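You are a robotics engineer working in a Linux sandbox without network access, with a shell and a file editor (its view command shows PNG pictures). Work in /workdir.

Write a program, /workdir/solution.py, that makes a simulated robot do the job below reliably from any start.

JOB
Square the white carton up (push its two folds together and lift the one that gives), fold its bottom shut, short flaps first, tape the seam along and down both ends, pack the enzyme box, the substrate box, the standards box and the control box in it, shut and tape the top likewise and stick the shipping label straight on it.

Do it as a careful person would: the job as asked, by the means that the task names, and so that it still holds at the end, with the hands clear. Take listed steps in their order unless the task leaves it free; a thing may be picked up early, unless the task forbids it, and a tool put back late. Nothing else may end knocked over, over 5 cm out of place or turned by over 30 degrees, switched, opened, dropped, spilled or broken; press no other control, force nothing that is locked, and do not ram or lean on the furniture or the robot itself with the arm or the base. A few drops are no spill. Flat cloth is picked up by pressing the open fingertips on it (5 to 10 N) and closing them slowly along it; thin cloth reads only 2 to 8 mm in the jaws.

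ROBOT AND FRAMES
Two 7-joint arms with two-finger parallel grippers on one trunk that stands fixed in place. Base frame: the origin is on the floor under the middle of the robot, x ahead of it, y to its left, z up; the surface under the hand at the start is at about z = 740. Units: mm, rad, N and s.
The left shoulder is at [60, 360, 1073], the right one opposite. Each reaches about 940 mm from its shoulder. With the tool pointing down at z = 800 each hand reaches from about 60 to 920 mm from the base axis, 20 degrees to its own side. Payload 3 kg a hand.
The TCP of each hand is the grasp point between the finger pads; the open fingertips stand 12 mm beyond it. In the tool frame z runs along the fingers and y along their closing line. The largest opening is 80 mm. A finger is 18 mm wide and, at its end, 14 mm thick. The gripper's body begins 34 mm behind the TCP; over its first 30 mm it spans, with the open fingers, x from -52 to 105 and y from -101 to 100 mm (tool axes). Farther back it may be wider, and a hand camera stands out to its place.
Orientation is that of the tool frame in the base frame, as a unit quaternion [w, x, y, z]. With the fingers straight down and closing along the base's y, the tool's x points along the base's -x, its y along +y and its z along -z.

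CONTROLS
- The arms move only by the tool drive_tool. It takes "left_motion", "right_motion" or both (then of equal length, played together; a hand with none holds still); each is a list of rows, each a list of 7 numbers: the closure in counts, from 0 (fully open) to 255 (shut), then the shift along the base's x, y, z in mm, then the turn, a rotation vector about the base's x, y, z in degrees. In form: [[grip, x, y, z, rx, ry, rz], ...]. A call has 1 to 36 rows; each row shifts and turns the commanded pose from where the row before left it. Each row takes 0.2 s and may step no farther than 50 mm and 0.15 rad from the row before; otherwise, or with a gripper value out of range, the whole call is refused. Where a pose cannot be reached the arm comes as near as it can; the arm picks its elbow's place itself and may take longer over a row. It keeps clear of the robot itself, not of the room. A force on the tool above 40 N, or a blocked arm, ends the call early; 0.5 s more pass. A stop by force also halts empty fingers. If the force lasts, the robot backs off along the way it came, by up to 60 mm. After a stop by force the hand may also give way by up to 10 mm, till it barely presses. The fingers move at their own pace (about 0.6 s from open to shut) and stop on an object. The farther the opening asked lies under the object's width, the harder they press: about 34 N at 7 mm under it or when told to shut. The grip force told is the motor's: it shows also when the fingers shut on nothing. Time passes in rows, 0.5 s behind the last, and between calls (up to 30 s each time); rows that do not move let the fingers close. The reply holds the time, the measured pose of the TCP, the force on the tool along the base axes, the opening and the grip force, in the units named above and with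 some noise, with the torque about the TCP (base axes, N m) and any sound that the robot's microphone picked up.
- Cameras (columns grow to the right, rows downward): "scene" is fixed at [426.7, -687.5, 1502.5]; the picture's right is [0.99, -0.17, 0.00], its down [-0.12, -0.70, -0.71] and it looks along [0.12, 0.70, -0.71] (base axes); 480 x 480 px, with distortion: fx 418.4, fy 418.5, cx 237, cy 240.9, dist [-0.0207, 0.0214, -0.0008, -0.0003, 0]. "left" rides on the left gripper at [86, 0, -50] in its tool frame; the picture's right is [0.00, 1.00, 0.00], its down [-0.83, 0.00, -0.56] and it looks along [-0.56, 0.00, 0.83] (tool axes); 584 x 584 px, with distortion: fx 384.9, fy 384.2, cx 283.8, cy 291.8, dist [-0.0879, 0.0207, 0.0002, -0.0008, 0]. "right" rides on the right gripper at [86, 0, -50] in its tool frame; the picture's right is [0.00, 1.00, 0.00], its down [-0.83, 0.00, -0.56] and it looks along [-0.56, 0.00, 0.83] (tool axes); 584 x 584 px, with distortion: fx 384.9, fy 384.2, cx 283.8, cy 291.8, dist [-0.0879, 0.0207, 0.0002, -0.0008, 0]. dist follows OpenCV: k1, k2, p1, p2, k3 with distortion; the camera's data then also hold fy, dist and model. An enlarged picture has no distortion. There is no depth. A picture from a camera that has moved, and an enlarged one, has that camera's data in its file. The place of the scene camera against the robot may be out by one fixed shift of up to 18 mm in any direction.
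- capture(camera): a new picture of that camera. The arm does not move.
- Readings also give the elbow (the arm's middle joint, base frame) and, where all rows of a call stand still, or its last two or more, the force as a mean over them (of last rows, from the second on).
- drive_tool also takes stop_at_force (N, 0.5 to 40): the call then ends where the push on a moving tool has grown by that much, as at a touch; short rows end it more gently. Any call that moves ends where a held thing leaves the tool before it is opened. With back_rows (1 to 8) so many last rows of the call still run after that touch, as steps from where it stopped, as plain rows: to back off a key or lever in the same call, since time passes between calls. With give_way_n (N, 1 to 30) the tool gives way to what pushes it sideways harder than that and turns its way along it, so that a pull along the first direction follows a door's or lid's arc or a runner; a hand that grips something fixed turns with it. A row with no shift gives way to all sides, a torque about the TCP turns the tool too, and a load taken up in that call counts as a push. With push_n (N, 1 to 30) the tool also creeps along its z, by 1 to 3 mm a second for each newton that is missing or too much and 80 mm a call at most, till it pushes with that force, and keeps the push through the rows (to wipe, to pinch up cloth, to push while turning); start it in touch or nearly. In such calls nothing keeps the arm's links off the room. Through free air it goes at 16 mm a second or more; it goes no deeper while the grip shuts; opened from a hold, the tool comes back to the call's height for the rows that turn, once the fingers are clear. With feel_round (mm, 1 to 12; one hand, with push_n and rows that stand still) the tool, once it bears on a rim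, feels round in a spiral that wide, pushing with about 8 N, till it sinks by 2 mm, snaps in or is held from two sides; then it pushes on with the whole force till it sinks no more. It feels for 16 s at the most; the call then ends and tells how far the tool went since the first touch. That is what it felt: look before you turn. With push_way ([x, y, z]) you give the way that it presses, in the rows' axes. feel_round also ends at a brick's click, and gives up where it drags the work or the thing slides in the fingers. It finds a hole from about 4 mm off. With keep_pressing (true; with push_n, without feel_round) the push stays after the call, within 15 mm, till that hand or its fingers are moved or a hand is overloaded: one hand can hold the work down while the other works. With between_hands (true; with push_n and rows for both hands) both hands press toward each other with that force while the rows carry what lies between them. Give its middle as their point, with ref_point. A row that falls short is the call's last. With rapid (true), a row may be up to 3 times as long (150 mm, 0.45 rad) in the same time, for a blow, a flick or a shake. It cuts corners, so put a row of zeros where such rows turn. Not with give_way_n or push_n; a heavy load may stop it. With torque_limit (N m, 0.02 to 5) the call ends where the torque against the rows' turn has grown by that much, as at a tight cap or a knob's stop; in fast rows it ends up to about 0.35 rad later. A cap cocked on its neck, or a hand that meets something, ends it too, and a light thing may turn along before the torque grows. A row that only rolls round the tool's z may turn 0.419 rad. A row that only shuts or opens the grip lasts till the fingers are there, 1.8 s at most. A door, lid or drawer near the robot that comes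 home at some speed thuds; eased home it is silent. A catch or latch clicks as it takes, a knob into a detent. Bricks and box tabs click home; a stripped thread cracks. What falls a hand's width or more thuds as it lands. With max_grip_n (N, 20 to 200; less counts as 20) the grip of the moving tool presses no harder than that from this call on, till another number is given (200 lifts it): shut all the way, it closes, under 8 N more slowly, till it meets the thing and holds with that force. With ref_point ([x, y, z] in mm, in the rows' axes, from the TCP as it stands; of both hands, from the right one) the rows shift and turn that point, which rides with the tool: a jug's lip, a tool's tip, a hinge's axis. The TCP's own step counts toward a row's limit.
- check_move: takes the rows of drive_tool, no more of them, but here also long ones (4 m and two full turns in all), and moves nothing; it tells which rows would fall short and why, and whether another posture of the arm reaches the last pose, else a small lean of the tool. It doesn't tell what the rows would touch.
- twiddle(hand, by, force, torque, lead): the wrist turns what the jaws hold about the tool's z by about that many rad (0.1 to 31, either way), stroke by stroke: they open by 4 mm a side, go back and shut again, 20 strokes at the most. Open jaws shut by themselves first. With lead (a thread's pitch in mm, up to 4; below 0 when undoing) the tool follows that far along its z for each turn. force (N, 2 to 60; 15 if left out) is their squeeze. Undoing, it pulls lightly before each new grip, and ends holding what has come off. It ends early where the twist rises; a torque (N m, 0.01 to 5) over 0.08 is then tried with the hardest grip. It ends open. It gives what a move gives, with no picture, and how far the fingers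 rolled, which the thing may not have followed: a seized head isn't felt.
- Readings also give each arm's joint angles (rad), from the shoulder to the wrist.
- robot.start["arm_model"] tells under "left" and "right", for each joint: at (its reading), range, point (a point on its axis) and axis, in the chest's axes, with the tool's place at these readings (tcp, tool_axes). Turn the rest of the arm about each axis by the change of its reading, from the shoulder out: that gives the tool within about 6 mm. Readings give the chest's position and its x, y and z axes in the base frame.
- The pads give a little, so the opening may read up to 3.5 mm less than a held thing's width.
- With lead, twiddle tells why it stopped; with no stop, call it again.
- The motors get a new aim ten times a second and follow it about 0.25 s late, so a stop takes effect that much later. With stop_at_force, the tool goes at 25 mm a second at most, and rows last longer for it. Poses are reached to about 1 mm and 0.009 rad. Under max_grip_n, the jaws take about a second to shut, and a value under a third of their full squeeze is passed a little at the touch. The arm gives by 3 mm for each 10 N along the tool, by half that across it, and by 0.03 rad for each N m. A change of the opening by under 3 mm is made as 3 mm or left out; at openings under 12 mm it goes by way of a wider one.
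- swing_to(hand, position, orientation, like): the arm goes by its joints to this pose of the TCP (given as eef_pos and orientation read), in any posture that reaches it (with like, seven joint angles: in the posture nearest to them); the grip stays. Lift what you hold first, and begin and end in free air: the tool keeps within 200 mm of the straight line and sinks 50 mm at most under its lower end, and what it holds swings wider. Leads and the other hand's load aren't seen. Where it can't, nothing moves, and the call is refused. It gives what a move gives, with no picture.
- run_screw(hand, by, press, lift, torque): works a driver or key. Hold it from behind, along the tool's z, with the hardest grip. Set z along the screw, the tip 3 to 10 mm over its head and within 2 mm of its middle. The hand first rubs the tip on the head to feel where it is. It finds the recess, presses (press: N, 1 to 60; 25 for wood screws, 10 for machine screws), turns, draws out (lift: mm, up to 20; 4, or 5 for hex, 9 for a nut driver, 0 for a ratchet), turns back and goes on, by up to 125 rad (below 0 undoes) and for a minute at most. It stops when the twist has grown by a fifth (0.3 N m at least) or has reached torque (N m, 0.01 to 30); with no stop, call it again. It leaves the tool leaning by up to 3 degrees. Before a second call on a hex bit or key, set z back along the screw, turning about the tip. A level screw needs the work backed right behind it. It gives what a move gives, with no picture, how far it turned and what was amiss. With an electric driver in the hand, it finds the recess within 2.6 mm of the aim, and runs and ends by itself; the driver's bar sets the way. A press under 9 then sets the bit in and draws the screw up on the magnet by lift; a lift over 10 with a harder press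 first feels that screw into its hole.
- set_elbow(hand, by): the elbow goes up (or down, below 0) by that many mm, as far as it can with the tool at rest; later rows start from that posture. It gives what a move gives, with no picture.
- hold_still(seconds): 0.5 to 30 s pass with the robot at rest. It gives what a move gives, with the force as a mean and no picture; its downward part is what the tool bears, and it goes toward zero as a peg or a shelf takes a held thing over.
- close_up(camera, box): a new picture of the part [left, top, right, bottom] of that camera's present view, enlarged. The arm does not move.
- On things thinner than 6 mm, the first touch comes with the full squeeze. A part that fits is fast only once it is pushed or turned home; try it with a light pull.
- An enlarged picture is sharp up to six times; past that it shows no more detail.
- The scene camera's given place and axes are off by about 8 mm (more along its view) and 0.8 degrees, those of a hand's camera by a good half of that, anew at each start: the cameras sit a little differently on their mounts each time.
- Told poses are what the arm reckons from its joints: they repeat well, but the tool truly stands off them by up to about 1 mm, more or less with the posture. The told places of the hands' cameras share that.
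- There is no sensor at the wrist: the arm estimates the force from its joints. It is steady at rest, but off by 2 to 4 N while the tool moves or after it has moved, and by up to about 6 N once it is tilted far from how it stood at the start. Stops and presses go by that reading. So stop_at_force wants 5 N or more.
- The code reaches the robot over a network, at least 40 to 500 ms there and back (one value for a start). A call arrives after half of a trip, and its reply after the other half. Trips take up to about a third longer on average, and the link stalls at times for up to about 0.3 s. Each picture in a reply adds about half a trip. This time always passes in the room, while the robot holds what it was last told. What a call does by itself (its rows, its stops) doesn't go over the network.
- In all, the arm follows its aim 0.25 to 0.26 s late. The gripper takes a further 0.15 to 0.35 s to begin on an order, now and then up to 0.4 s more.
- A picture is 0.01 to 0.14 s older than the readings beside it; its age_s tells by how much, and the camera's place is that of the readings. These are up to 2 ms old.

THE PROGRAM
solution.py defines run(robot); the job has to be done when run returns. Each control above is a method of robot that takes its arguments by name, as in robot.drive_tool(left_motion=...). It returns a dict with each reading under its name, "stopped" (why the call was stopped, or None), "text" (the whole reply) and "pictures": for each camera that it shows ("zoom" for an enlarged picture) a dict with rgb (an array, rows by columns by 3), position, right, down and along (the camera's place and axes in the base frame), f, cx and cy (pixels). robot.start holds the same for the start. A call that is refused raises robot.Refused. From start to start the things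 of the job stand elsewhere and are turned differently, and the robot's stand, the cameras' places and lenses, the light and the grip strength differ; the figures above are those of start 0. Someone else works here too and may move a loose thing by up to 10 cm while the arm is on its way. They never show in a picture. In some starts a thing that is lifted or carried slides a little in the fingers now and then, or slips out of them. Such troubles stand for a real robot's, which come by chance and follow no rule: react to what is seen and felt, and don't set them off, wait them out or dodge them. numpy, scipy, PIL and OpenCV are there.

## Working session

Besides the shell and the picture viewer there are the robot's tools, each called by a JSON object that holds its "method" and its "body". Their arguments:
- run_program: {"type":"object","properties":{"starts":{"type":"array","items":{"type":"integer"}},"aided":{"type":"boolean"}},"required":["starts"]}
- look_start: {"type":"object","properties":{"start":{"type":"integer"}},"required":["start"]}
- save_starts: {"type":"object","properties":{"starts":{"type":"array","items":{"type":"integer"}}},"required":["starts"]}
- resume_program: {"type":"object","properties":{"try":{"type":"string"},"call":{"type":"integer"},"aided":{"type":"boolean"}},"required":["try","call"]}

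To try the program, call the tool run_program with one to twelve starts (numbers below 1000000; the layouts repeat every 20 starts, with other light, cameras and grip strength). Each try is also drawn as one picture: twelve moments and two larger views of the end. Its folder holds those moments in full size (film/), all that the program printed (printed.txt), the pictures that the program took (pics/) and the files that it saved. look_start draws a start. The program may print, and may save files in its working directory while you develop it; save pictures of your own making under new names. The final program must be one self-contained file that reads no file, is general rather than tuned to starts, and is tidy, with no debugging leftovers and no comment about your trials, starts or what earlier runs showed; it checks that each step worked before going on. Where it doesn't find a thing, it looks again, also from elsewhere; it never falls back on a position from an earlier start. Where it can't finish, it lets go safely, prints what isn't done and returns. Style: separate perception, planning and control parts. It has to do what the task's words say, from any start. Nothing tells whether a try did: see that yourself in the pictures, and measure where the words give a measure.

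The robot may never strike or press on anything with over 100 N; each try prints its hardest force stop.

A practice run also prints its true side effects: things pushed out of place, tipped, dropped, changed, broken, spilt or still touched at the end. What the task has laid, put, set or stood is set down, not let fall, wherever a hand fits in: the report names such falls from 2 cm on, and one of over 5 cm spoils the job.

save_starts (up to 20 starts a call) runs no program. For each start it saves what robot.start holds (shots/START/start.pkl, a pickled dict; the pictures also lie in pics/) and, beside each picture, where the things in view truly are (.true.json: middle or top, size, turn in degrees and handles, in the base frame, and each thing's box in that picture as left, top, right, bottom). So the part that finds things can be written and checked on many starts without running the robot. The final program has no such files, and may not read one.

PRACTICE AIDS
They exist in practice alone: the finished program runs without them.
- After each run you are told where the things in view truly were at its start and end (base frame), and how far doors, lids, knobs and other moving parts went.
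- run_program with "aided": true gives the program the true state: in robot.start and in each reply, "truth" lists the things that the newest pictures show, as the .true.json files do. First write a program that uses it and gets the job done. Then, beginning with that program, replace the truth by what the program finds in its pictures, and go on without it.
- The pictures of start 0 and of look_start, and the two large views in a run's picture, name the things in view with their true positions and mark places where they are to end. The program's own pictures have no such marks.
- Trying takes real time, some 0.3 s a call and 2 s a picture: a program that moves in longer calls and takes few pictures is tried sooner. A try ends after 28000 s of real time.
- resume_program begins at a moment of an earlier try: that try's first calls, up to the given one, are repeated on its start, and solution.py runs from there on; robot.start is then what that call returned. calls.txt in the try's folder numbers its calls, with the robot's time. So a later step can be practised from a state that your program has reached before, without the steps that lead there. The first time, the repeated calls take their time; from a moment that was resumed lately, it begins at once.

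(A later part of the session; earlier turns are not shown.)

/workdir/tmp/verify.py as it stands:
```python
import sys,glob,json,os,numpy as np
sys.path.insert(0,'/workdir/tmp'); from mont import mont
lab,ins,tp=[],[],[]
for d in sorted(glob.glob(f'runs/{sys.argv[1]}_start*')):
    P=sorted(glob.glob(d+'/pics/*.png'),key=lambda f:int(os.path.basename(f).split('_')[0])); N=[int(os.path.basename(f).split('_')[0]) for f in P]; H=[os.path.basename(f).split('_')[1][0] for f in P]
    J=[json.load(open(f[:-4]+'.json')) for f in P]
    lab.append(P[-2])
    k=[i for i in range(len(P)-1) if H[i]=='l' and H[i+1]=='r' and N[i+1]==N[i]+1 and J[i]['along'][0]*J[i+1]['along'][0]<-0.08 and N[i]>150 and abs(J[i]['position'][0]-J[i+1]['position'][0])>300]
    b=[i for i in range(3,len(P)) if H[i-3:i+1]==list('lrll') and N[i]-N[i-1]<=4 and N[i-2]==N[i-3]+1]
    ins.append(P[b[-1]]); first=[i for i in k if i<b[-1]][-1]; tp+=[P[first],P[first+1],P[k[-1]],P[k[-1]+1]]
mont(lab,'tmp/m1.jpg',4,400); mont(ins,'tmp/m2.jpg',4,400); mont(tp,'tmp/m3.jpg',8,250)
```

{"method": "run_program", "body": {"starts": [131,132,133,134,135,136,139,140,142,150,157,158]}}

```text
start 131: the program ran to its end; ended at 1414 s after 580 calls; force stops 0; side effects: none; picture: runs/102_start131/film.png
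truly, at the start (base frame, mm): white carton middle [497.0, 91.0, 742.0], turned -73.0 degrees; enzyme box middle [717.0, 404.0, 758.0], turned -110.0 degrees; white carton inside top [454.0, 77.0, 828.0], turned -73.0 degrees; substrate box middle [519.0, 287.0, 759.0], turned -109.0 degrees; standards box middle [783.0, 32.0, 757.0], turned 63.0 degrees; control box middle [619.0, 346.0, 756.0], turned -110.0 degrees; shipping label middle [518.0, -415.0, 815.0], turned -84.0 degrees; white carton back bottom flap middle [458.0, -99.0, 752.0], turned to 0.0 degrees (shut 90.0, open 0.0); white carton back wall middle [547.0, -72.0, 752.0], turned to 178.0 degrees (shut 90.0, open 0.0); white carton back top flap middle [637.0, -44.0, 752.0], turned to 0.0 degrees (shut 90.0, open 0.0); white carton front bottom flap middle [407.0, 63.0, 742.0], turned to 0.0 degrees (shut 90.0, open 0.0); blue tape gun middle [554.0, -256.0, 769.0], turned -1.0 degrees; white carton left bottom flap middle [401.0, 97.0, 749.0], turned to 0.0 degrees (shut 90.0, open 0.0); white carton left wall middle [487.0, 124.0, 749.0], turned to 2.0 degrees (shut 90.0, open 0.0); white carton front top flap middle [587.0, 118.0, 742.0], turned to 0.0 degrees (shut 90.0, open 0.0); white carton left top flap middle [573.0, 151.0, 749.0], turned to 0.0 degrees (shut 90.0, open 0.0)
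truly, at the end (base frame, mm): white carton middle [436.0, 77.0, 792.0], turned 78.0 degrees; shipping label middle [479.0, 74.0, 845.0], turned -12.0 degrees; label feeder middle [544.0, -412.0, 777.0], turned -84.0 degrees; blue tape gun middle [556.0, -259.0, 769.0], turned -2.0 degrees; white carton right top flap middle [539.0, 137.0, 839.0], turned to 90.0 degrees (shut 90.0, open 0.0); white carton right wall middle [547.0, 180.0, 792.0], turned to 88.8 degrees (shut 90.0, open 0.0); white carton front top flap middle [478.0, 68.0, 843.0], turned to 90.2 degrees (shut 90.0, open 0.0)
truly, parts that move: white carton back bottom flap turns from 90 (shut) to 0 (open) degrees: 0 at the start, -85.5 to 90.3 on the way, 90 at the end; white carton back wall turns from 90 (shut) to 0 (open) degrees: 178 at the start, 45 to 178 on the way, 91.2 at the end; white carton back top flap turns from 90 (shut) to 0 (open) degrees: 0 at the start, -87 to 90.3 on the way, 90.1 at the end; white carton front bottom flap turns from 90 (shut) to 0 (open) degrees: 0 at the start, -86.4 to 90.3 on the way, 90 at the end; white carton left bottom flap turns from 90 (shut) to 0 (open) degrees: 0 at the start, 0 to 152 on the way, 89.7 at the end; white carton left wall turns from 90 (shut) to 0 (open) degrees: 2 at the start, 2 to 135 on the way, 88.8 at the end; white carton front top flap turns from 90 (shut) to 0 (open) degrees: 0 at the start, -87.1 to 90.3 on the way, 90.2 at the end; white carton left top flap turns from 90 (shut) to 0 (open) degrees: 0 at the start, -36.5 to 121.6 on the way, 90 at the end
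The job is done.

start 132: the program ran to its end; ended at 1605 s after 742 calls; force stops 0; side effects: none; picture: runs/102_start132/film.png
truly, at the start (base frame, mm): white carton middle [581.0, 90.0, 742.0], turned -93.0 degrees; enzyme box middle [472.0, 345.0, 758.0], turned 0.0 degrees; white carton inside top [537.0, 92.0, 828.0], turned -93.0 degrees; substrate box middle [620.0, 319.0, 759.0], turned 176.0 degrees; standards box middle [734.0, 297.0, 757.0], turned 45.0 degrees; control box middle [543.0, 499.0, 756.0], turned -172.0 degrees; shipping label middle [581.0, -517.0, 815.0], turned -72.0 degrees; white carton back bottom flap middle [478.0, -75.0, 752.0], turned to 0.0 degrees (shut 90.0, open 0.0); white carton right bottom flap middle [480.0, -110.0, 745.0], turned to -0.0 degrees (shut 90.0, open 0.0); white carton back wall middle [572.0, -80.0, 752.0], turned to 178.0 degrees (shut 90.0, open 0.0); white carton right wall middle [570.0, -115.0, 745.0], turned to 2.0 degrees (shut 90.0, open 0.0); white carton front bottom flap middle [488.0, 95.0, 742.0], turned to 0.0 degrees (shut 90.0, open 0.0); white carton back top flap middle [666.0, -85.0, 752.0], turned to 0.0 degrees (shut 90.0, open 0.0); white carton right top flap middle [660.0, -120.0, 745.0], turned to -0.0 degrees (shut 90.0, open 0.0); white carton left bottom flap middle [494.0, 130.0, 749.0], turned to 0.0 degrees (shut 90.0, open 0.0); white carton left wall middle [583.0, 125.0, 749.0], turned to 2.0 degrees (shut 90.0, open 0.0)
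truly, at the end (base frame, mm): white carton middle [452.0, 77.0, 792.0], turned 78.0 degrees; shipping label middle [497.0, 75.0, 845.0], turned -13.0 degrees; label feeder middle [606.0, -509.0, 777.0], turned -72.0 degrees; white carton right top flap middle [556.0, 138.0, 839.0], turned to 90.0 degrees (shut 90.0, open 0.0); blue tape gun middle [665.0, -338.0, 769.0], turned -1.0 degrees; white carton right wall middle [564.0, 180.0, 792.0], turned to 87.7 degrees (shut 90.0, open 0.0); white carton front top flap middle [494.0, 67.0, 843.0], turned to 90.2 degrees (shut 90.0, open 0.0)
truly, parts that move: white carton back bottom flap turns from 90 (shut) to 0 (open) degrees: 0 at the start, -85.8 to 90.3 on the way, 90 at the end; white carton right bottom flap turns from 90 (shut) to 0 (open) degrees: -0 at the start, -0 to 148.9 on the way, 89.7 at the end; white carton back wall turns from 90 (shut) to 0 (open) degrees: 178 at the start, 45 to 178 on the way, 92.3 at the end; white carton right wall turns from 90 (shut) to 0 (open) degrees: 2 at the start, 2 to 135 on the way, 87.7 at the end; white carton front bottom flap turns from 90 (shut) to 0 (open) degrees: 0 at the start, -85.3 to 90.3 on the way, 90 at the end; white carton back top flap turns from 90 (shut) to 0 (open) degrees: 0 at the start, -85.8 to 90.3 on the way, 90 at the end; white carton right top flap turns from 90 (shut) to 0 (open) degrees: -0 at the start, -0.1 to 150 on the way, 90 at the end; white carton left bottom flap turns from 90 (shut) to 0 (open) degrees: 0 at the start, 0 to 151.4 on the way, 89.7 at the end
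Trouble: the arm stopped: stopped in row 6 (right hand): the held thing left the tool; the commanded pose is now the measured one.
Trouble: the arm stopped: stopped in row 4 (right hand): the held thing left the tool; the commanded pose is now the measured one.
Trouble: the substrate box isn't in the fingers.
The job is done.

start 133: the program ran to its end; ended at 2005 s after 796 calls; force stops 0; side effects: none; picture: runs/102_start133/film.png
truly, at the start (base frame, mm): white carton middle [447.0, 215.0, 742.0], turned -95.0 degrees; enzyme box middle [634.0, 376.0, 758.0], turned -49.0 degrees; white carton inside top [403.0, 219.0, 828.0], turned -95.0 degrees; substrate box middle [379.0, 421.0, 759.0], turned -101.0 degrees; standards box middle [532.0, 445.0, 757.0], turned 119.0 degrees; control box middle [671.0, 238.0, 756.0], turned 163.0 degrees; shipping label middle [523.0, -329.0, 815.0], turned -88.0 degrees; white carton back top flap middle [527.0, 39.0, 752.0], turned to 0.0 degrees (shut 90.0, open 0.0); leaflet middle [887.0, 128.0, 873.0], turned -87.0 degrees; blue tape gun middle [568.0, -162.0, 769.0], turned -8.0 degrees; white carton back wall middle [434.0, 46.0, 752.0], turned to 178.0 degrees (shut 90.0, open 0.0); white carton front top flap middle [541.0, 208.0, 742.0], turned to 0.0 degrees (shut 90.0, open 0.0); white carton left top flap middle [539.0, 243.0, 749.0], turned to 0.0 degrees (shut 90.0, open 0.0); white carton left wall middle [450.0, 250.0, 749.0], turned to 2.0 degrees (shut 90.0, open 0.0); white carton left bottom flap middle [360.0, 257.0, 749.0], turned to 0.0 degrees (shut 90.0, open 0.0); white carton back bottom flap middle [340.0, 53.0, 752.0], turned to 0.0 degrees (shut 90.0, open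 0.0)
truly, at the end (base frame, mm): white carton middle [516.0, 163.0, 792.0], turned -1.0 degrees; shipping label middle [522.0, 116.0, 845.0], turned -92.0 degrees; label feeder middle [549.0, -329.0, 777.0], turned -88.0 degrees; white carton front top flap middle [515.0, 119.0, 843.0], turned to 90.3 degrees (shut 90.0, open 0.0); blue tape gun middle [570.0, -165.0, 769.0], turned -8.0 degrees; white carton left top flap middle [438.0, 79.0, 839.0], turned to 90.0 degrees (shut 90.0, open 0.0); white carton right top flap middle [596.0, 73.0, 839.0], turned to 90.0 degrees (shut 90.0, open 0.0)
truly, parts that move: white carton back top flap turns from 90 (shut) to 0 (open) degrees: 0 at the start, -86.7 to 90.3 on the way, 90.1 at the end; white carton back wall turns from 90 (shut) to 0 (open) degrees: 178 at the start, 45.1 to 178 on the way, 92.2 at the end; white carton front top flap turns from 90 (shut) to 0 (open) degrees: 0 at the start, -86.3 to 90.3 on the way, 90.3 at the end; white carton left top flap turns from 90 (shut) to 0 (open) degrees: 0 at the start, -36.2 to 122.4 on the way, 90 at the end; white carton left wall turns from 90 (shut) to 0 (open) degrees: 2 at the start, 2 to 135 on the way, 87.8 at the end; white carton left bottom flap turns from 90 (shut) to 0 (open) degrees: 0 at the start, 0 to 150.8 on the way, 89.7 at the end; white carton back bottom flap turns from 90 (shut) to 0 (open) degrees: 0 at the start, -86.4 to 90.3 on the way, 90 at the end; white carton front bottom flap turns from 90 (shut) to 0 (open) degrees: 0 at the start, -86.2 to 90.3 on the way, 90 at the end
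Trouble: the arm stopped: stopped in row 11 (right hand): the held thing left the tool; the commanded pose is now the measured one.
Trouble: the arm stopped: stopped in row 18 (right hand): the held thing left the tool; the commanded pose is now the measured one.
Trouble: the arm stopped: stopped in row 20 (right hand): the held thing left the tool; the commanded pose is now the measured one.
The job is done.

start 134: the program ran to its end; ended at 1454 s after 609 calls; force stops 0; side effects: none; picture: runs/102_start134/film.png
truly, at the start (base frame, mm): white carton middle [550.0, 170.0, 742.0], turned -90.0 degrees; enzyme box middle [482.0, 365.0, 758.0], turned 105.0 degrees; white carton inside top [505.0, 170.0, 828.0], turned -90.0 degrees; substrate box middle [726.0, 345.0, 759.0], turned -146.0 degrees; standards box middle [548.0, 518.0, 757.0], turned -81.0 degrees; control box middle [696.0, 509.0, 756.0], turned 125.0 degrees; shipping label middle [575.0, -370.0, 815.0], turned -90.0 degrees; white carton back top flap middle [644.0, 0.0, 752.0], turned to 0.0 degrees (shut 90.0, open 0.0); white carton back wall middle [550.0, 0.0, 752.0], turned to 178.0 degrees (shut 90.0, open 0.0); white carton left bottom flap middle [460.0, 205.0, 749.0], turned to 0.0 degrees (shut 90.0, open 0.0); blue tape gun middle [559.0, -215.0, 769.0], turned 0.0 degrees; white carton front bottom flap middle [456.0, 170.0, 742.0], turned to 0.0 degrees (shut 90.0, open 0.0); leaflet middle [949.0, 50.0, 873.0], turned -90.0 degrees; white carton left wall middle [550.0, 205.0, 749.0], turned to 2.0 degrees (shut 90.0, open 0.0); white carton back bottom flap middle [456.0, 0.0, 752.0], turned to 0.0 degrees (shut 90.0, open 0.0); white carton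 front top flap middle [644.0, 170.0, 742.0], turned to 0.0 degrees (shut 90.0, open 0.0)
truly, at the end (base frame, mm): white carton middle [517.0, 150.0, 792.0], turned 0.0 degrees; shipping label middle [525.0, 106.0, 845.0], turned -90.0 degrees; label feeder middle [601.0, -370.0, 777.0], turned -90.0 degrees; blue tape gun middle [559.0, -216.0, 769.0], turned -1.0 degrees; white carton front top flap middle [517.0, 106.0, 843.0], turned to 90.2 degrees (shut 90.0, open 0.0); white carton left top flap middle [440.0, 64.0, 839.0], turned to 90.0 degrees (shut 90.0, open 0.0)
truly, parts that move: white carton back top flap turns from 90 (shut) to 0 (open) degrees: 0 at the start, -86.5 to 90.3 on the way, 90.1 at the end; white carton back wall turns from 90 (shut) to 0 (open) degrees: 178 at the start, 45 to 178 on the way, 91.4 at the end; white carton left bottom flap turns from 90 (shut) to 0 (open) degrees: 0 at the start, 0 to 152.1 on the way, 89.7 at the end; white carton front bottom flap turns from 90 (shut) to 0 (open) degrees: 0 at the start, -86 to 90.3 on the way, 90 at the end; white carton left wall turns from 90 (shut) to 0 (open) degrees: 2 at the start, 2 to 135 on the way, 88.6 at the end; white carton back bottom flap turns from 90 (shut) to 0 (open) degrees: 0 at the start, -86.7 to 90.3 on the way, 90 at the end; white carton front top flap turns from 90 (shut) to 0 (open) degrees: 0 at the start, -86.7 to 90.3 on the way, 90.2 at the end; white carton left top flap turns from 90 (shut) to 0 (open) degrees: 0 at the start, -36.3 to 121.9 on the way, 90 at the end
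Trouble: the enzyme box isn't in the fingers.
Trouble: the arm stopped: stopped in row 6 (left hand): the held thing left the tool; the commanded pose is now the measured one.
The job is done.

start 135: the program ran to its end; ended at 1398 s after 576 calls; force stops 1, the hardest at 40 N; side effects: none; picture: runs/102_start135/film.png
truly, at the start (base frame, mm): white carton middle [500.0, 70.0, 742.0], turned -90.0 degrees; white carton inside top [455.0, 70.0, 828.0], turned -90.0 degrees; substrate box middle [729.0, 388.0, 759.0], turned -176.0 degrees; standards box middle [570.0, 240.0, 757.0], turned -164.0 degrees; control box middle [688.0, 179.0, 756.0], turned 36.0 degrees; shipping label middle [525.0, -470.0, 815.0], turned -90.0 degrees; white carton back top flap middle [594.0, -100.0, 752.0], turned to 0.0 degrees (shut 90.0, open 0.0); white carton right top flap middle [590.0, -135.0, 745.0], turned to -0.0 degrees (shut 90.0, open 0.0); white carton back wall middle [500.0, -100.0, 752.0], turned to 178.0 degrees (shut 90.0, open 0.0); white carton right wall middle [500.0, -135.0, 745.0], turned to 2.0 degrees (shut 90.0, open 0.0); blue tape gun middle [509.0, -315.0, 769.0], turned 0.0 degrees; white carton front top flap middle [594.0, 70.0, 742.0], turned to 0.0 degrees (shut 90.0, open 0.0); white carton back bottom flap middle [406.0, -100.0, 752.0], turned to 0.0 degrees (shut 90.0, open 0.0); white carton right bottom flap middle [410.0, -135.0, 745.0], turned to -0.0 degrees (shut 90.0, open 0.0); white carton left top flap middle [590.0, 105.0, 749.0], turned to 0.0 degrees (shut 90.0, open 0.0); leaflet middle [899.0, -50.0, 873.0], turned -90.0 degrees
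truly, at the end (base frame, mm): white carton middle [434.0, 74.0, 792.0], turned 78.0 degrees; shipping label middle [479.0, 73.0, 845.0], turned -12.0 degrees; label feeder middle [551.0, -470.0, 777.0], turned -90.0 degrees; blue tape gun middle [512.0, -318.0, 769.0], turned -1.0 degrees; white carton right top flap middle [537.0, 137.0, 839.0], turned to 90.6 degrees (shut 90.0, open 0.0); white carton right wall middle [544.0, 179.0, 792.0], turned to 87.8 degrees (shut 90.0, open 0.0); white carton front top flap middle [476.0, 66.0, 843.0], turned to 90.3 degrees (shut 90.0, open 0.0)
truly, parts that move: white carton back top flap turns from 90 (shut) to 0 (open) degrees: 0 at the start, -86.6 to 90.3 on the way, 90.1 at the end; white carton right top flap turns from 90 (shut) to 0 (open) degrees: -0 at the start, -0.1 to 151.1 on the way, 90.6 at the end; white carton back wall turns from 90 (shut) to 0 (open) degrees: 178 at the start, 45 to 178 on the way, 92.2 at the end; white carton right wall turns from 90 (shut) to 0 (open) degrees: 2 at the start, 2 to 135 on the way, 87.8 at the end; white carton front top flap turns from 90 (shut) to 0 (open) degrees: 0 at the start, -85.5 to 90.3 on the way, 90.3 at the end; white carton back bottom flap turns from 90 (shut) to 0 (open) degrees: 0 at the start, -86 to 90.3 on the way, 90 at the end; white carton right bottom flap turns from 90 (shut) to 0 (open) degrees: -0 at the start, -0 to 152.3 on the way, 89.7 at the end; white carton left top flap turns from 90 (shut) to 0 (open) degrees: 0 at the start, -36.6 to 121.7 on the way, 90 at the end
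Trouble: the arm stopped: stopped in row 2 (left hand): the force on the tool changed by as much as was asked; the commanded pose now lies on the row's line, as far along as the tool got.
The job is done.

start 136: the program ran to its end; ended at 1288 s after 560 calls; force stops 0; side effects: none; picture: runs/102_start136/film.png
truly, at the start (base frame, mm): white carton middle [461.0, 32.0, 742.0], turned -72.0 degrees; enzyme box middle [596.0, 233.0, 758.0], turned -71.0 degrees; white carton inside top [418.0, 18.0, 828.0], turned -72.0 degrees; substrate box middle [706.0, 419.0, 759.0], turned 120.0 degrees; standards box middle [699.0, 258.0, 757.0], turned 46.0 degrees; control box middle [442.0, 305.0, 756.0], turned -153.0 degrees; shipping label middle [415.0, -490.0, 815.0], turned -124.0 degrees; white carton back wall middle [513.0, -130.0, 752.0], turned to 178.0 degrees (shut 90.0, open 0.0); white carton back top flap middle [602.0, -101.0, 752.0], turned to 0.0 degrees (shut 90.0, open 0.0); white carton back bottom flap middle [424.0, -159.0, 752.0], turned to 0.0 degrees (shut 90.0, open 0.0); blue tape gun middle [610.0, -289.0, 769.0], turned 1.0 degrees; white carton front top flap middle [550.0, 60.0, 742.0], turned to 0.0 degrees (shut 90.0, open 0.0); white carton left wall middle [450.0, 65.0, 749.0], turned to 2.0 degrees (shut 90.0, open 0.0); white carton left top flap middle [536.0, 93.0, 749.0], turned to 0.0 degrees (shut 90.0, open 0.0); white carton front bottom flap middle [372.0, 3.0, 742.0], turned to 0.0 degrees (shut 90.0, open 0.0); white carton left bottom flap middle [365.0, 37.0, 749.0], turned to 0.0 degrees (shut 90.0, open 0.0)
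truly, at the end (base frame, mm): white carton middle [517.0, 151.0, 792.0], turned -1.0 degrees; shipping label middle [522.0, 107.0, 845.0], turned -91.0 degrees; label feeder middle [437.0, -504.0, 777.0], turned -124.0 degrees; blue tape gun middle [614.0, -293.0, 769.0], turned 1.0 degrees; white carton front top flap middle [516.0, 108.0, 843.0], turned to 90.2 degrees (shut 90.0, open 0.0); white carton left top flap middle [438.0, 66.0, 839.0], turned to 90.0 degrees (shut 90.0, open 0.0)
truly, parts that move: white carton back wall turns from 90 (shut) to 0 (open) degrees: 178 at the start, 45 to 178 on the way, 91.2 at the end; white carton back top flap turns from 90 (shut) to 0 (open) degrees: 0 at the start, -86.4 to 90.3 on the way, 90.1 at the end; white carton back bottom flap turns from 90 (shut) to 0 (open) degrees: 0 at the start, -86.4 to 90.4 on the way, 90 at the end; white carton front top flap turns from 90 (shut) to 0 (open) degrees: 0 at the start, -86.3 to 90.3 on the way, 90.2 at the end; white carton left wall turns from 90 (shut) to 0 (open) degrees: 2 at the start, 2 to 135 on the way, 88.8 at the end; white carton left top flap turns from 90 (shut) to 0 (open) degrees: 0 at the start, -36.8 to 123.5 on the way, 90 at the end; white carton front bottom flap turns from 90 (shut) to 0 (open) degrees: 0 at the start, -85.8 to 90.4 on the way, 90 at the end; white carton left bottom flap turns from 90 (shut) to 0 (open) degrees: 0 at the start, 0 to 150.1 on the way, 89.7 at the end
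The job is done.

start 139: the program ran to its end; ended at 1262 s after 559 calls; force stops 0; side effects: none; picture: runs/102_start139/film.png
truly, at the start (base frame, mm): white carton middle [501.0, 270.0, 742.0], turned -109.0 degrees; enzyme box middle [416.0, 507.0, 758.0], turned 65.0 degrees; white carton inside top [458.0, 285.0, 828.0], turned -109.0 degrees; substrate box middle [728.0, 378.0, 759.0], turned 134.0 degrees; standards box middle [660.0, 552.0, 757.0], turned 56.0 degrees; control box middle [555.0, 464.0, 756.0], turned 134.0 degrees; shipping label middle [519.0, -377.0, 815.0], turned -129.0 degrees; white carton back top flap middle [533.0, 79.0, 752.0], turned to 0.0 degrees (shut 90.0, open 0.0); white carton left bottom flap middle [427.0, 333.0, 749.0], turned to 0.0 degrees (shut 90.0, open 0.0); white carton front bottom flap middle [412.0, 301.0, 742.0], turned to 0.0 degrees (shut 90.0, open 0.0); white carton back wall middle [445.0, 110.0, 752.0], turned to 178.0 degrees (shut 90.0, open 0.0); white carton left wall middle [512.0, 303.0, 749.0], turned to 2.0 degrees (shut 90.0, open 0.0); blue tape gun middle [557.0, -201.0, 769.0], turned 3.0 degrees; white carton back bottom flap middle [356.0, 141.0, 752.0], turned to 0.0 degrees (shut 90.0, open 0.0); white carton right bottom flap middle [348.0, 106.0, 745.0], turned to -0.0 degrees (shut 90.0, open 0.0); white carton front top flap middle [589.0, 240.0, 742.0], turned to 0.0 degrees (shut 90.0, open 0.0)
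truly, at the end (base frame, mm): white carton middle [504.0, 155.0, 792.0], turned -1.0 degrees; shipping label middle [512.0, 111.0, 845.0], turned -91.0 degrees; label feeder middle [539.0, -394.0, 777.0], turned -129.0 degrees; white carton front top flap middle [503.0, 112.0, 843.0], turned to 90.2 degrees (shut 90.0, open 0.0); blue tape gun middle [559.0, -204.0, 769.0], turned 2.0 degrees; white carton left top flap middle [427.0, 71.0, 839.0], turned to 90.0 degrees (shut 90.0, open 0.0)
truly, parts that move: white carton back top flap turns from 90 (shut) to 0 (open) degrees: 0 at the start, -86 to 90.3 on the way, 90.1 at the end; white carton left bottom flap turns from 90 (shut) to 0 (open) degrees: 0 at the start, 0 to 151.1 on the way, 89.7 at the end; white carton front bottom flap turns from 90 (shut) to 0 (open) degrees: 0 at the start, -85.5 to 90.3 on the way, 90 at the end; white carton back wall turns from 90 (shut) to 0 (open) degrees: 178 at the start, 45 to 178 on the way, 92.2 at the end; white carton left wall turns from 90 (shut) to 0 (open) degrees: 2 at the start, 2 to 135 on the way, 87.8 at the end; white carton back bottom flap turns from 90 (shut) to 0 (open) degrees: 0 at the start, -86.1 to 90.3 on the way, 90 at the end; white carton right bottom flap turns from 90 (shut) to 0 (open) degrees: -0 at the start, -0 to 151.6 on the way, 89.7 at the end; white carton front top flap turns from 90 (shut) to 0 (open) degrees: 0 at the start, -85.9 to 90.3 on the way, 90.2 at the end
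The job is done.

start 140: the program ran to its end; ended at 1337 s after 597 calls; force stops 0; side effects: none; picture: runs/102_start140/film.png
truly, at the start (base frame, mm): white carton middle [517.0, 126.0, 742.0], turned -99.0 degrees; enzyme box middle [536.0, 389.0, 758.0], turned -134.0 degrees; white carton inside top [472.0, 133.0, 828.0], turned -99.0 degrees; substrate box middle [783.0, 308.0, 759.0], turned -80.0 degrees; standards box middle [631.0, 437.0, 757.0], turned -107.0 degrees; control box middle [706.0, 140.0, 756.0], turned -115.0 degrees; shipping label middle [565.0, -403.0, 815.0], turned -67.0 degrees; blue tape gun middle [679.0, -194.0, 769.0], turned 1.0 degrees; white carton back top flap middle [584.0, -56.0, 752.0], turned to 0.0 degrees (shut 90.0, open 0.0); white carton right top flap middle [575.0, -90.0, 745.0], turned to -0.0 degrees (shut 90.0, open 0.0); white carton back wall middle [491.0, -42.0, 752.0], turned to 178.0 degrees (shut 90.0, open 0.0); white carton right wall middle [486.0, -77.0, 745.0], turned to 2.0 degrees (shut 90.0, open 0.0); label feeder middle [589.0, -393.0, 777.0], turned -67.0 degrees; white carton left bottom flap middle [433.0, 174.0, 749.0], turned to 0.0 degrees (shut 90.0, open 0.0); leaflet middle [957.0, 40.0, 873.0], turned -89.0 degrees; white carton left wall middle [522.0, 161.0, 749.0], turned to 2.0 degrees (shut 90.0, open 0.0)
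truly, at the end (base frame, mm): white carton middle [433.0, 74.0, 792.0], turned 78.0 degrees; shipping label middle [479.0, 73.0, 845.0], turned -12.0 degrees; label feeder middle [590.0, -393.0, 777.0], turned -67.0 degrees; white carton right top flap middle [536.0, 135.0, 839.0], turned to 90.2 degrees (shut 90.0, open 0.0); white carton right wall middle [544.0, 178.0, 792.0], turned to 87.8 degrees (shut 90.0, open 0.0); white carton front top flap middle [475.0, 65.0, 843.0], turned to 90.2 degrees (shut 90.0, open 0.0); blue tape gun middle [679.0, -200.0, 769.0], turned -1.0 degrees
truly, parts that move: white carton back top flap turns from 90 (shut) to 0 (open) degrees: 0 at the start, -86.2 to 90.3 on the way, 90.1 at the end; white carton right top flap turns from 90 (shut) to 0 (open) degrees: -0 at the start, -0 to 150.7 on the way, 90.2 at the end; white carton back wall turns from 90 (shut) to 0 (open) degrees: 178 at the start, 45 to 178 on the way, 92.2 at the end; white carton right wall turns from 90 (shut) to 0 (open) degrees: 2 at the start, 2 to 135 on the way, 87.8 at the end; white carton left bottom flap turns from 90 (shut) to 0 (open) degrees: 0 at the start, 0 to 152.5 on the way, 89.7 at the end; white carton left wall turns from 90 (shut) to 0 (open) degrees: 2 at the start, 2 to 135 on the way, 87.8 at the end; white carton front top flap turns from 90 (shut) to 0 (open) degrees: 0 at the start, -86.6 to 90.3 on the way, 90.2 at the end; white carton left top flap turns from 90 (shut) to 0 (open) degrees: 0 at the start, -36 to 120.7 on the way, 89.9 at the end
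Trouble: the standards box isn't in the fingers.
The job is done.

start 142: the program ran to its end; ended at 1334 s after 597 calls; force stops 0; side effects: none; picture: runs/102_start142/film.png
truly, at the start (base frame, mm): white carton middle [671.0, 225.0, 742.0], turned -87.0 degrees; enzyme box middle [654.0, 442.0, 758.0], turned 118.0 degrees; white carton inside top [626.0, 222.0, 828.0], turned -87.0 degrees; substrate box middle [657.0, 589.0, 759.0], turned 10.0 degrees; standards box middle [510.0, 508.0, 757.0], turned -178.0 degrees; control box middle [778.0, 455.0, 756.0], turned -38.0 degrees; shipping label middle [662.0, -315.0, 815.0], turned -112.0 degrees; white carton back bottom flap middle [587.0, 50.0, 752.0], turned to 0.0 degrees (shut 90.0, open 0.0); blue tape gun middle [643.0, -131.0, 769.0], turned -3.0 degrees; white carton back wall middle [680.0, 55.0, 752.0], turned to 178.0 degrees (shut 90.0, open 0.0); white carton front bottom flap middle [577.0, 220.0, 742.0], turned to 0.0 degrees (shut 90.0, open 0.0); white carton back top flap middle [774.0, 61.0, 752.0], turned to 0.0 degrees (shut 90.0, open 0.0); white carton left bottom flap middle [579.0, 255.0, 749.0], turned to 0.0 degrees (shut 90.0, open 0.0); label feeder middle [686.0, -325.0, 777.0], turned -112.0 degrees; white carton left wall middle [669.0, 260.0, 749.0], turned to 2.0 degrees (shut 90.0, open 0.0)
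truly, at the end (base frame, mm): white carton middle [587.0, 193.0, 792.0], turned -2.0 degrees; shipping label middle [594.0, 150.0, 845.0], turned -92.0 degrees; label feeder middle [686.0, -325.0, 777.0], turned -111.0 degrees; white carton front top flap middle [586.0, 149.0, 843.0], turned to 90.2 degrees (shut 90.0, open 0.0); white carton left top flap middle [509.0, 110.0, 839.0], turned to 90.0 degrees (shut 90.0, open 0.0); white carton left wall middle [466.0, 110.0, 792.0], turned to 87.8 degrees (shut 90.0, open 0.0); white carton right top flap middle [666.0, 102.0, 838.0], turned to 91.5 degrees (shut 90.0, open 0.0)
truly, parts that move: white carton back bottom flap turns from 90 (shut) to 0 (open) degrees: 0 at the start, -86 to 90.3 on the way, 90 at the end; white carton back wall turns from 90 (shut) to 0 (open) degrees: 178 at the start, 45.2 to 178 on the way, 92.2 at the end; white carton front bottom flap turns from 90 (shut) to 0 (open) degrees: 0 at the start, -86 to 90.3 on the way, 90 at the end; white carton back top flap turns from 90 (shut) to 0 (open) degrees: 0 at the start, -86.6 to 90.3 on the way, 90.1 at the end; white carton left bottom flap turns from 90 (shut) to 0 (open) degrees: 0 at the start, 0 to 152.5 on the way, 89.7 at the end; white carton left wall turns from 90 (shut) to 0 (open) degrees: 2 at the start, 2 to 134.8 on the way, 87.8 at the end; white carton left top flap turns from 90 (shut) to 0 (open) degrees: 0 at the start, -36.5 to 119.4 on the way, 90 at the end; white carton front top flap turns from 90 (shut) to 0 (open) degrees: 0 at the start, -86.5 to 90.3 on the way, 90.2 at the end
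Trouble: the arm stopped: stopped in row 11 (right hand): the held thing left the tool; the commanded pose is now the measured one.
Trouble: the right hand fell 16 mm short.
The job is done.

start 150: the program ran to its end; ended at 1302 s after 558 calls; force stops 0; side effects: none; picture: runs/102_start150/film.png
truly, at the start (base frame, mm): white carton middle [598.0, 99.0, 742.0], turned -123.0 degrees; enzyme box middle [416.0, 236.0, 758.0], turned -26.0 degrees; white carton inside top [561.0, 123.0, 828.0], turned -123.0 degrees; substrate box middle [618.0, 333.0, 759.0], turned 88.0 degrees; standards box middle [430.0, 455.0, 757.0], turned 113.0 degrees; control box middle [763.0, 227.0, 756.0], turned -139.0 degrees; shipping label middle [659.0, -445.0, 815.0], turned -92.0 degrees; white carton left bottom flap middle [542.0, 178.0, 749.0], turned to 0.0 degrees (shut 90.0, open 0.0); white carton front bottom flap middle [520.0, 150.0, 742.0], turned to 0.0 degrees (shut 90.0, open 0.0); white carton back top flap middle [583.0, -95.0, 752.0], turned to 0.0 degrees (shut 90.0, open 0.0); white carton left wall middle [618.0, 128.0, 749.0], turned to 2.0 degrees (shut 90.0, open 0.0); white carton right top flap middle [561.0, -122.0, 745.0], turned to -0.0 degrees (shut 90.0, open 0.0); blue tape gun middle [606.0, -280.0, 769.0], turned -8.0 degrees; white carton back wall middle [505.0, -43.0, 752.0], turned to 178.0 degrees (shut 90.0, open 0.0); white carton right wall middle [486.0, -73.0, 745.0], turned to 2.0 degrees (shut 90.0, open 0.0); white carton left top flap middle [693.0, 79.0, 749.0], turned to 0.0 degrees (shut 90.0, open 0.0)
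truly, at the end (base frame, mm): white carton middle [516.0, 154.0, 792.0], turned -1.0 degrees; shipping label middle [522.0, 110.0, 845.0], turned -91.0 degrees; label feeder middle [685.0, -445.0, 777.0], turned -92.0 degrees; blue tape gun middle [606.0, -285.0, 769.0], turned -9.0 degrees; white carton front top flap middle [516.0, 111.0, 843.0], turned to 90.3 degrees (shut 90.0, open 0.0); white carton left top flap middle [439.0, 70.0, 839.0], turned to 90.0 degrees (shut 90.0, open 0.0)
truly, parts that move: white carton left bottom flap turns from 90 (shut) to 0 (open) degrees: 0 at the start, 0 to 152.9 on the way, 89.7 at the end; white carton front bottom flap turns from 90 (shut) to 0 (open) degrees: 0 at the start, -85.7 to 90.3 on the way, 90 at the end; white carton back top flap turns from 90 (shut) to 0 (open) degrees: 0 at the start, -86.8 to 90.3 on the way, 90.1 at the end; white carton left wall turns from 90 (shut) to 0 (open) degrees: 2 at the start, 2 to 135 on the way, 87.9 at the end; white carton right top flap turns from 90 (shut) to 0 (open) degrees: -0 at the start, -0.2 to 151.9 on the way, 91 at the end; white carton back wall turns from 90 (shut) to 0 (open) degrees: 178 at the start, 45 to 178 on the way, 92.1 at the end; white carton right wall turns from 90 (shut) to 0 (open) degrees: 2 at the start, 2 to 135 on the way, 87.9 at the end; white carton left top flap turns from 90 (shut) to 0 (open) degrees: 0 at the start, -36.3 to 120.4 on the way, 90 at the end
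Trouble: the arm stopped: stopped in row 5 (left hand): the held thing left the tool; the commanded pose is now the measured one.
The job is done.

start 157: the program ran to its end; ended at 1369 s after 611 calls; force stops 0; side effects: none; picture: runs/102_start157/film.png
truly, at the start (base frame, mm): white carton middle [576.0, 72.0, 742.0], turned -106.0 degrees; enzyme box middle [745.0, 269.0, 758.0], turned 99.0 degrees; white carton inside top [534.0, 85.0, 828.0], turned -106.0 degrees; substrate box middle [609.0, 460.0, 759.0], turned 34.0 degrees; standards box middle [744.0, 434.0, 757.0], turned -77.0 degrees; control box middle [664.0, 316.0, 756.0], turned 9.0 degrees; shipping label middle [527.0, -496.0, 815.0], turned -91.0 degrees; white carton back top flap middle [618.0, -117.0, 752.0], turned to 0.0 degrees (shut 90.0, open 0.0); white carton right top flap middle [605.0, -150.0, 745.0], turned to -0.0 degrees (shut 90.0, open 0.0); white carton back wall middle [528.0, -90.0, 752.0], turned to 178.0 degrees (shut 90.0, open 0.0); white carton right wall middle [518.0, -124.0, 745.0], turned to 2.0 degrees (shut 90.0, open 0.0); blue tape gun middle [622.0, -318.0, 769.0], turned -3.0 degrees; white carton back bottom flap middle [438.0, -64.0, 752.0], turned to 0.0 degrees (shut 90.0, open 0.0); white carton right bottom flap middle [432.0, -99.0, 745.0], turned to -0.0 degrees (shut 90.0, open 0.0); white carton front top flap middle [666.0, 46.0, 742.0], turned to 0.0 degrees (shut 90.0, open 0.0); white carton left top flap middle [673.0, 81.0, 749.0], turned to 0.0 degrees (shut 90.0, open 0.0)
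truly, at the end (base frame, mm): white carton middle [452.0, 77.0, 792.0], turned 78.0 degrees; shipping label middle [496.0, 76.0, 845.0], turned -12.0 degrees; label feeder middle [554.0, -496.0, 777.0], turned -91.0 degrees; blue tape gun middle [622.0, -322.0, 769.0], turned -4.0 degrees; white carton right top flap middle [554.0, 138.0, 839.0], turned to 90.0 degrees (shut 90.0, open 0.0); white carton right wall middle [562.0, 181.0, 792.0], turned to 88.4 degrees (shut 90.0, open 0.0); white carton front top flap middle [494.0, 68.0, 843.0], turned to 90.3 degrees (shut 90.0, open 0.0)
truly, parts that move: white carton back top flap turns from 90 (shut) to 0 (open) degrees: 0 at the start, -85.7 to 90.3 on the way, 90.1 at the end; white carton right top flap turns from 90 (shut) to 0 (open) degrees: -0 at the start, -0.1 to 149.8 on the way, 90 at the end; white carton back wall turns from 90 (shut) to 0 (open) degrees: 178 at the start, 45 to 178 on the way, 91.6 at the end; white carton right wall turns from 90 (shut) to 0 (open) degrees: 2 at the start, 2 to 135 on the way, 88.4 at the end; white carton back bottom flap turns from 90 (shut) to 0 (open) degrees: 0 at the start, -86.1 to 90.3 on the way, 90 at the end; white carton right bottom flap turns from 90 (shut) to 0 (open) degrees: -0 at the start, -0 to 150.9 on the way, 89.7 at the end; white carton front top flap turns from 90 (shut) to 0 (open) degrees: 0 at the start, -86.4 to 90.3 on the way, 90.3 at the end; white carton left top flap turns from 90 (shut) to 0 (open) degrees: 0 at the start, -36.3 to 121.9 on the way, 90 at the end
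Trouble: the substrate box isn't in the fingers.
The job is done.

start 158: the program ran to its end; ended at 1348 s after 582 calls; force stops 0; side effects: none; picture: runs/102_start158/film.png
truly, at the start (base frame, mm): white carton middle [489.0, 163.0, 742.0], turned -87.0 degrees; enzyme box middle [667.0, 262.0, 758.0], turned 76.0 degrees; white carton inside top [444.0, 161.0, 828.0], turned -87.0 degrees; substrate box middle [551.0, 453.0, 759.0], turned 168.0 degrees; standards box middle [717.0, 26.0, 757.0], turned 63.0 degrees; control box middle [760.0, 227.0, 756.0], turned 70.0 degrees; shipping label middle [517.0, -406.0, 815.0], turned -64.0 degrees; blue tape gun middle [575.0, -188.0, 769.0], turned -15.0 degrees; white carton right top flap middle [591.0, -36.0, 745.0], turned to -0.0 degrees (shut 90.0, open 0.0); white carton back top flap middle [593.0, -1.0, 752.0], turned to 0.0 degrees (shut 90.0, open 0.0); white carton left bottom flap middle [397.0, 193.0, 749.0], turned to 0.0 degrees (shut 90.0, open 0.0); white carton left wall middle [487.0, 198.0, 749.0], turned to 2.0 degrees (shut 90.0, open 0.0); white carton back wall middle [499.0, -6.0, 752.0], turned to 178.0 degrees (shut 90.0, open 0.0); white carton left top flap middle [577.0, 204.0, 749.0], turned to 0.0 degrees (shut 90.0, open 0.0); white carton front bottom flap middle [395.0, 158.0, 742.0], turned to 0.0 degrees (shut 90.0, open 0.0); label feeder middle [540.0, -395.0, 777.0], turned -64.0 degrees
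truly, at the end (base frame, mm): white carton middle [435.0, 75.0, 792.0], turned 78.0 degrees; shipping label middle [480.0, 75.0, 845.0], turned -13.0 degrees; label feeder middle [540.0, -395.0, 777.0], turned -64.0 degrees; white carton right top flap middle [539.0, 137.0, 839.0], turned to 90.2 degrees (shut 90.0, open 0.0); white carton right wall middle [547.0, 179.0, 792.0], turned to 87.8 degrees (shut 90.0, open 0.0); blue tape gun middle [575.0, -194.0, 769.0], turned -15.0 degrees; white carton front top flap middle [478.0, 66.0, 843.0], turned to 90.3 degrees (shut 90.0, open 0.0)
truly, parts that move: white carton right top flap turns from 90 (shut) to 0 (open) degrees: -0 at the start, -0.4 to 150.5 on the way, 90.2 at the end; white carton back top flap turns from 90 (shut) to 0 (open) degrees: 0 at the start, -87.3 to 90.3 on the way, 90.1 at the end; white carton left bottom flap turns from 90 (shut) to 0 (open) degrees: 0 at the start, 0 to 150 on the way, 89.7 at the end; white carton left wall turns from 90 (shut) to 0 (open) degrees: 2 at the start, 2 to 135 on the way, 87.8 at the end; white carton back wall turns from 90 (shut) to 0 (open) degrees: 178 at the start, 45 to 178 on the way, 92.2 at the end; white carton left top flap turns from 90 (shut) to 0 (open) degrees: 0 at the start, -36.3 to 121.5 on the way, 90 at the end; white carton front bottom flap turns from 90 (shut) to 0 (open) degrees: 0 at the start, -86.3 to 90.3 on the way, 90 at the end; white carton front top flap turns from 90 (shut) to 0 (open) degrees: 0 at the start, -85.8 to 90.3 on the way, 90.3 at the end
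The job is done.
```

```bash
cd /workdir; python3 tmp/verify.py 102; cmp solution.py runs/102_start131/solution.py && cmp solution.py runs/101_start121/solution.py && echo same file; cat runs/10[12]_start*/printed.txt | sed -E 's/stopped in row [0-9]+ //; s/;.*//; s/the [a-z]+ box/a box/; s/[0-9]+ mm/N mm/' | sort | uniq -c; grep -l "left the tool" runs/10[12]_start*/printed.txt | wc -l; grep -v -E "^[0-9]+ [0-9.]+ s [a-z_]+$" runs/102_start135/calls.txt | head; ls runs/102_start135/pics/*.png | xargs -n1 basename | tr '\n' ' ' | sed 's/.png//g; s/_left/l/g; s/_right/r/g'
```

```text
same file
     24 The job is done.
      6 Trouble: a box isn't in the fingers.
      2 Trouble: the arm stopped: (left hand): the force on the tool changed by as much as was asked
      5 Trouble: the arm stopped: (left hand): the held thing left the tool
     11 Trouble: the arm stopped: (right hand): the held thing left the tool
      1 Trouble: the left hand fell N mm short.
      1 Trouble: the right hand fell N mm short.
      1 Trouble: the roller doesn't come in line with the seam.
9
000l 000r 000_scene 003l 004r 007l 008r 010l 012r 014l 015r 018l 019r 024l 036l 047l 048r 051l 053l 065l 076l 090l 091r 101l 102r 123l 124r 139l 140r 148l 149r 163l 164r 177l 178r 187r 191r 200l 255r 261l 262r 264l 265r 278l 279r 288l 289r 300l 301r 308l 326l 327r 331l 333l 343l 344r 348l 350l 355l 373l 374r 379l 381l 389l 390r 395l 397l 403l 421l 422r 426l 428l 432l 449l 450r 454l 456l 469l 470r 491l 492r 500r 505r 514l 568r 573l 574r 576l 577r 587l 588r 593r 602r 628l 629r 
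```

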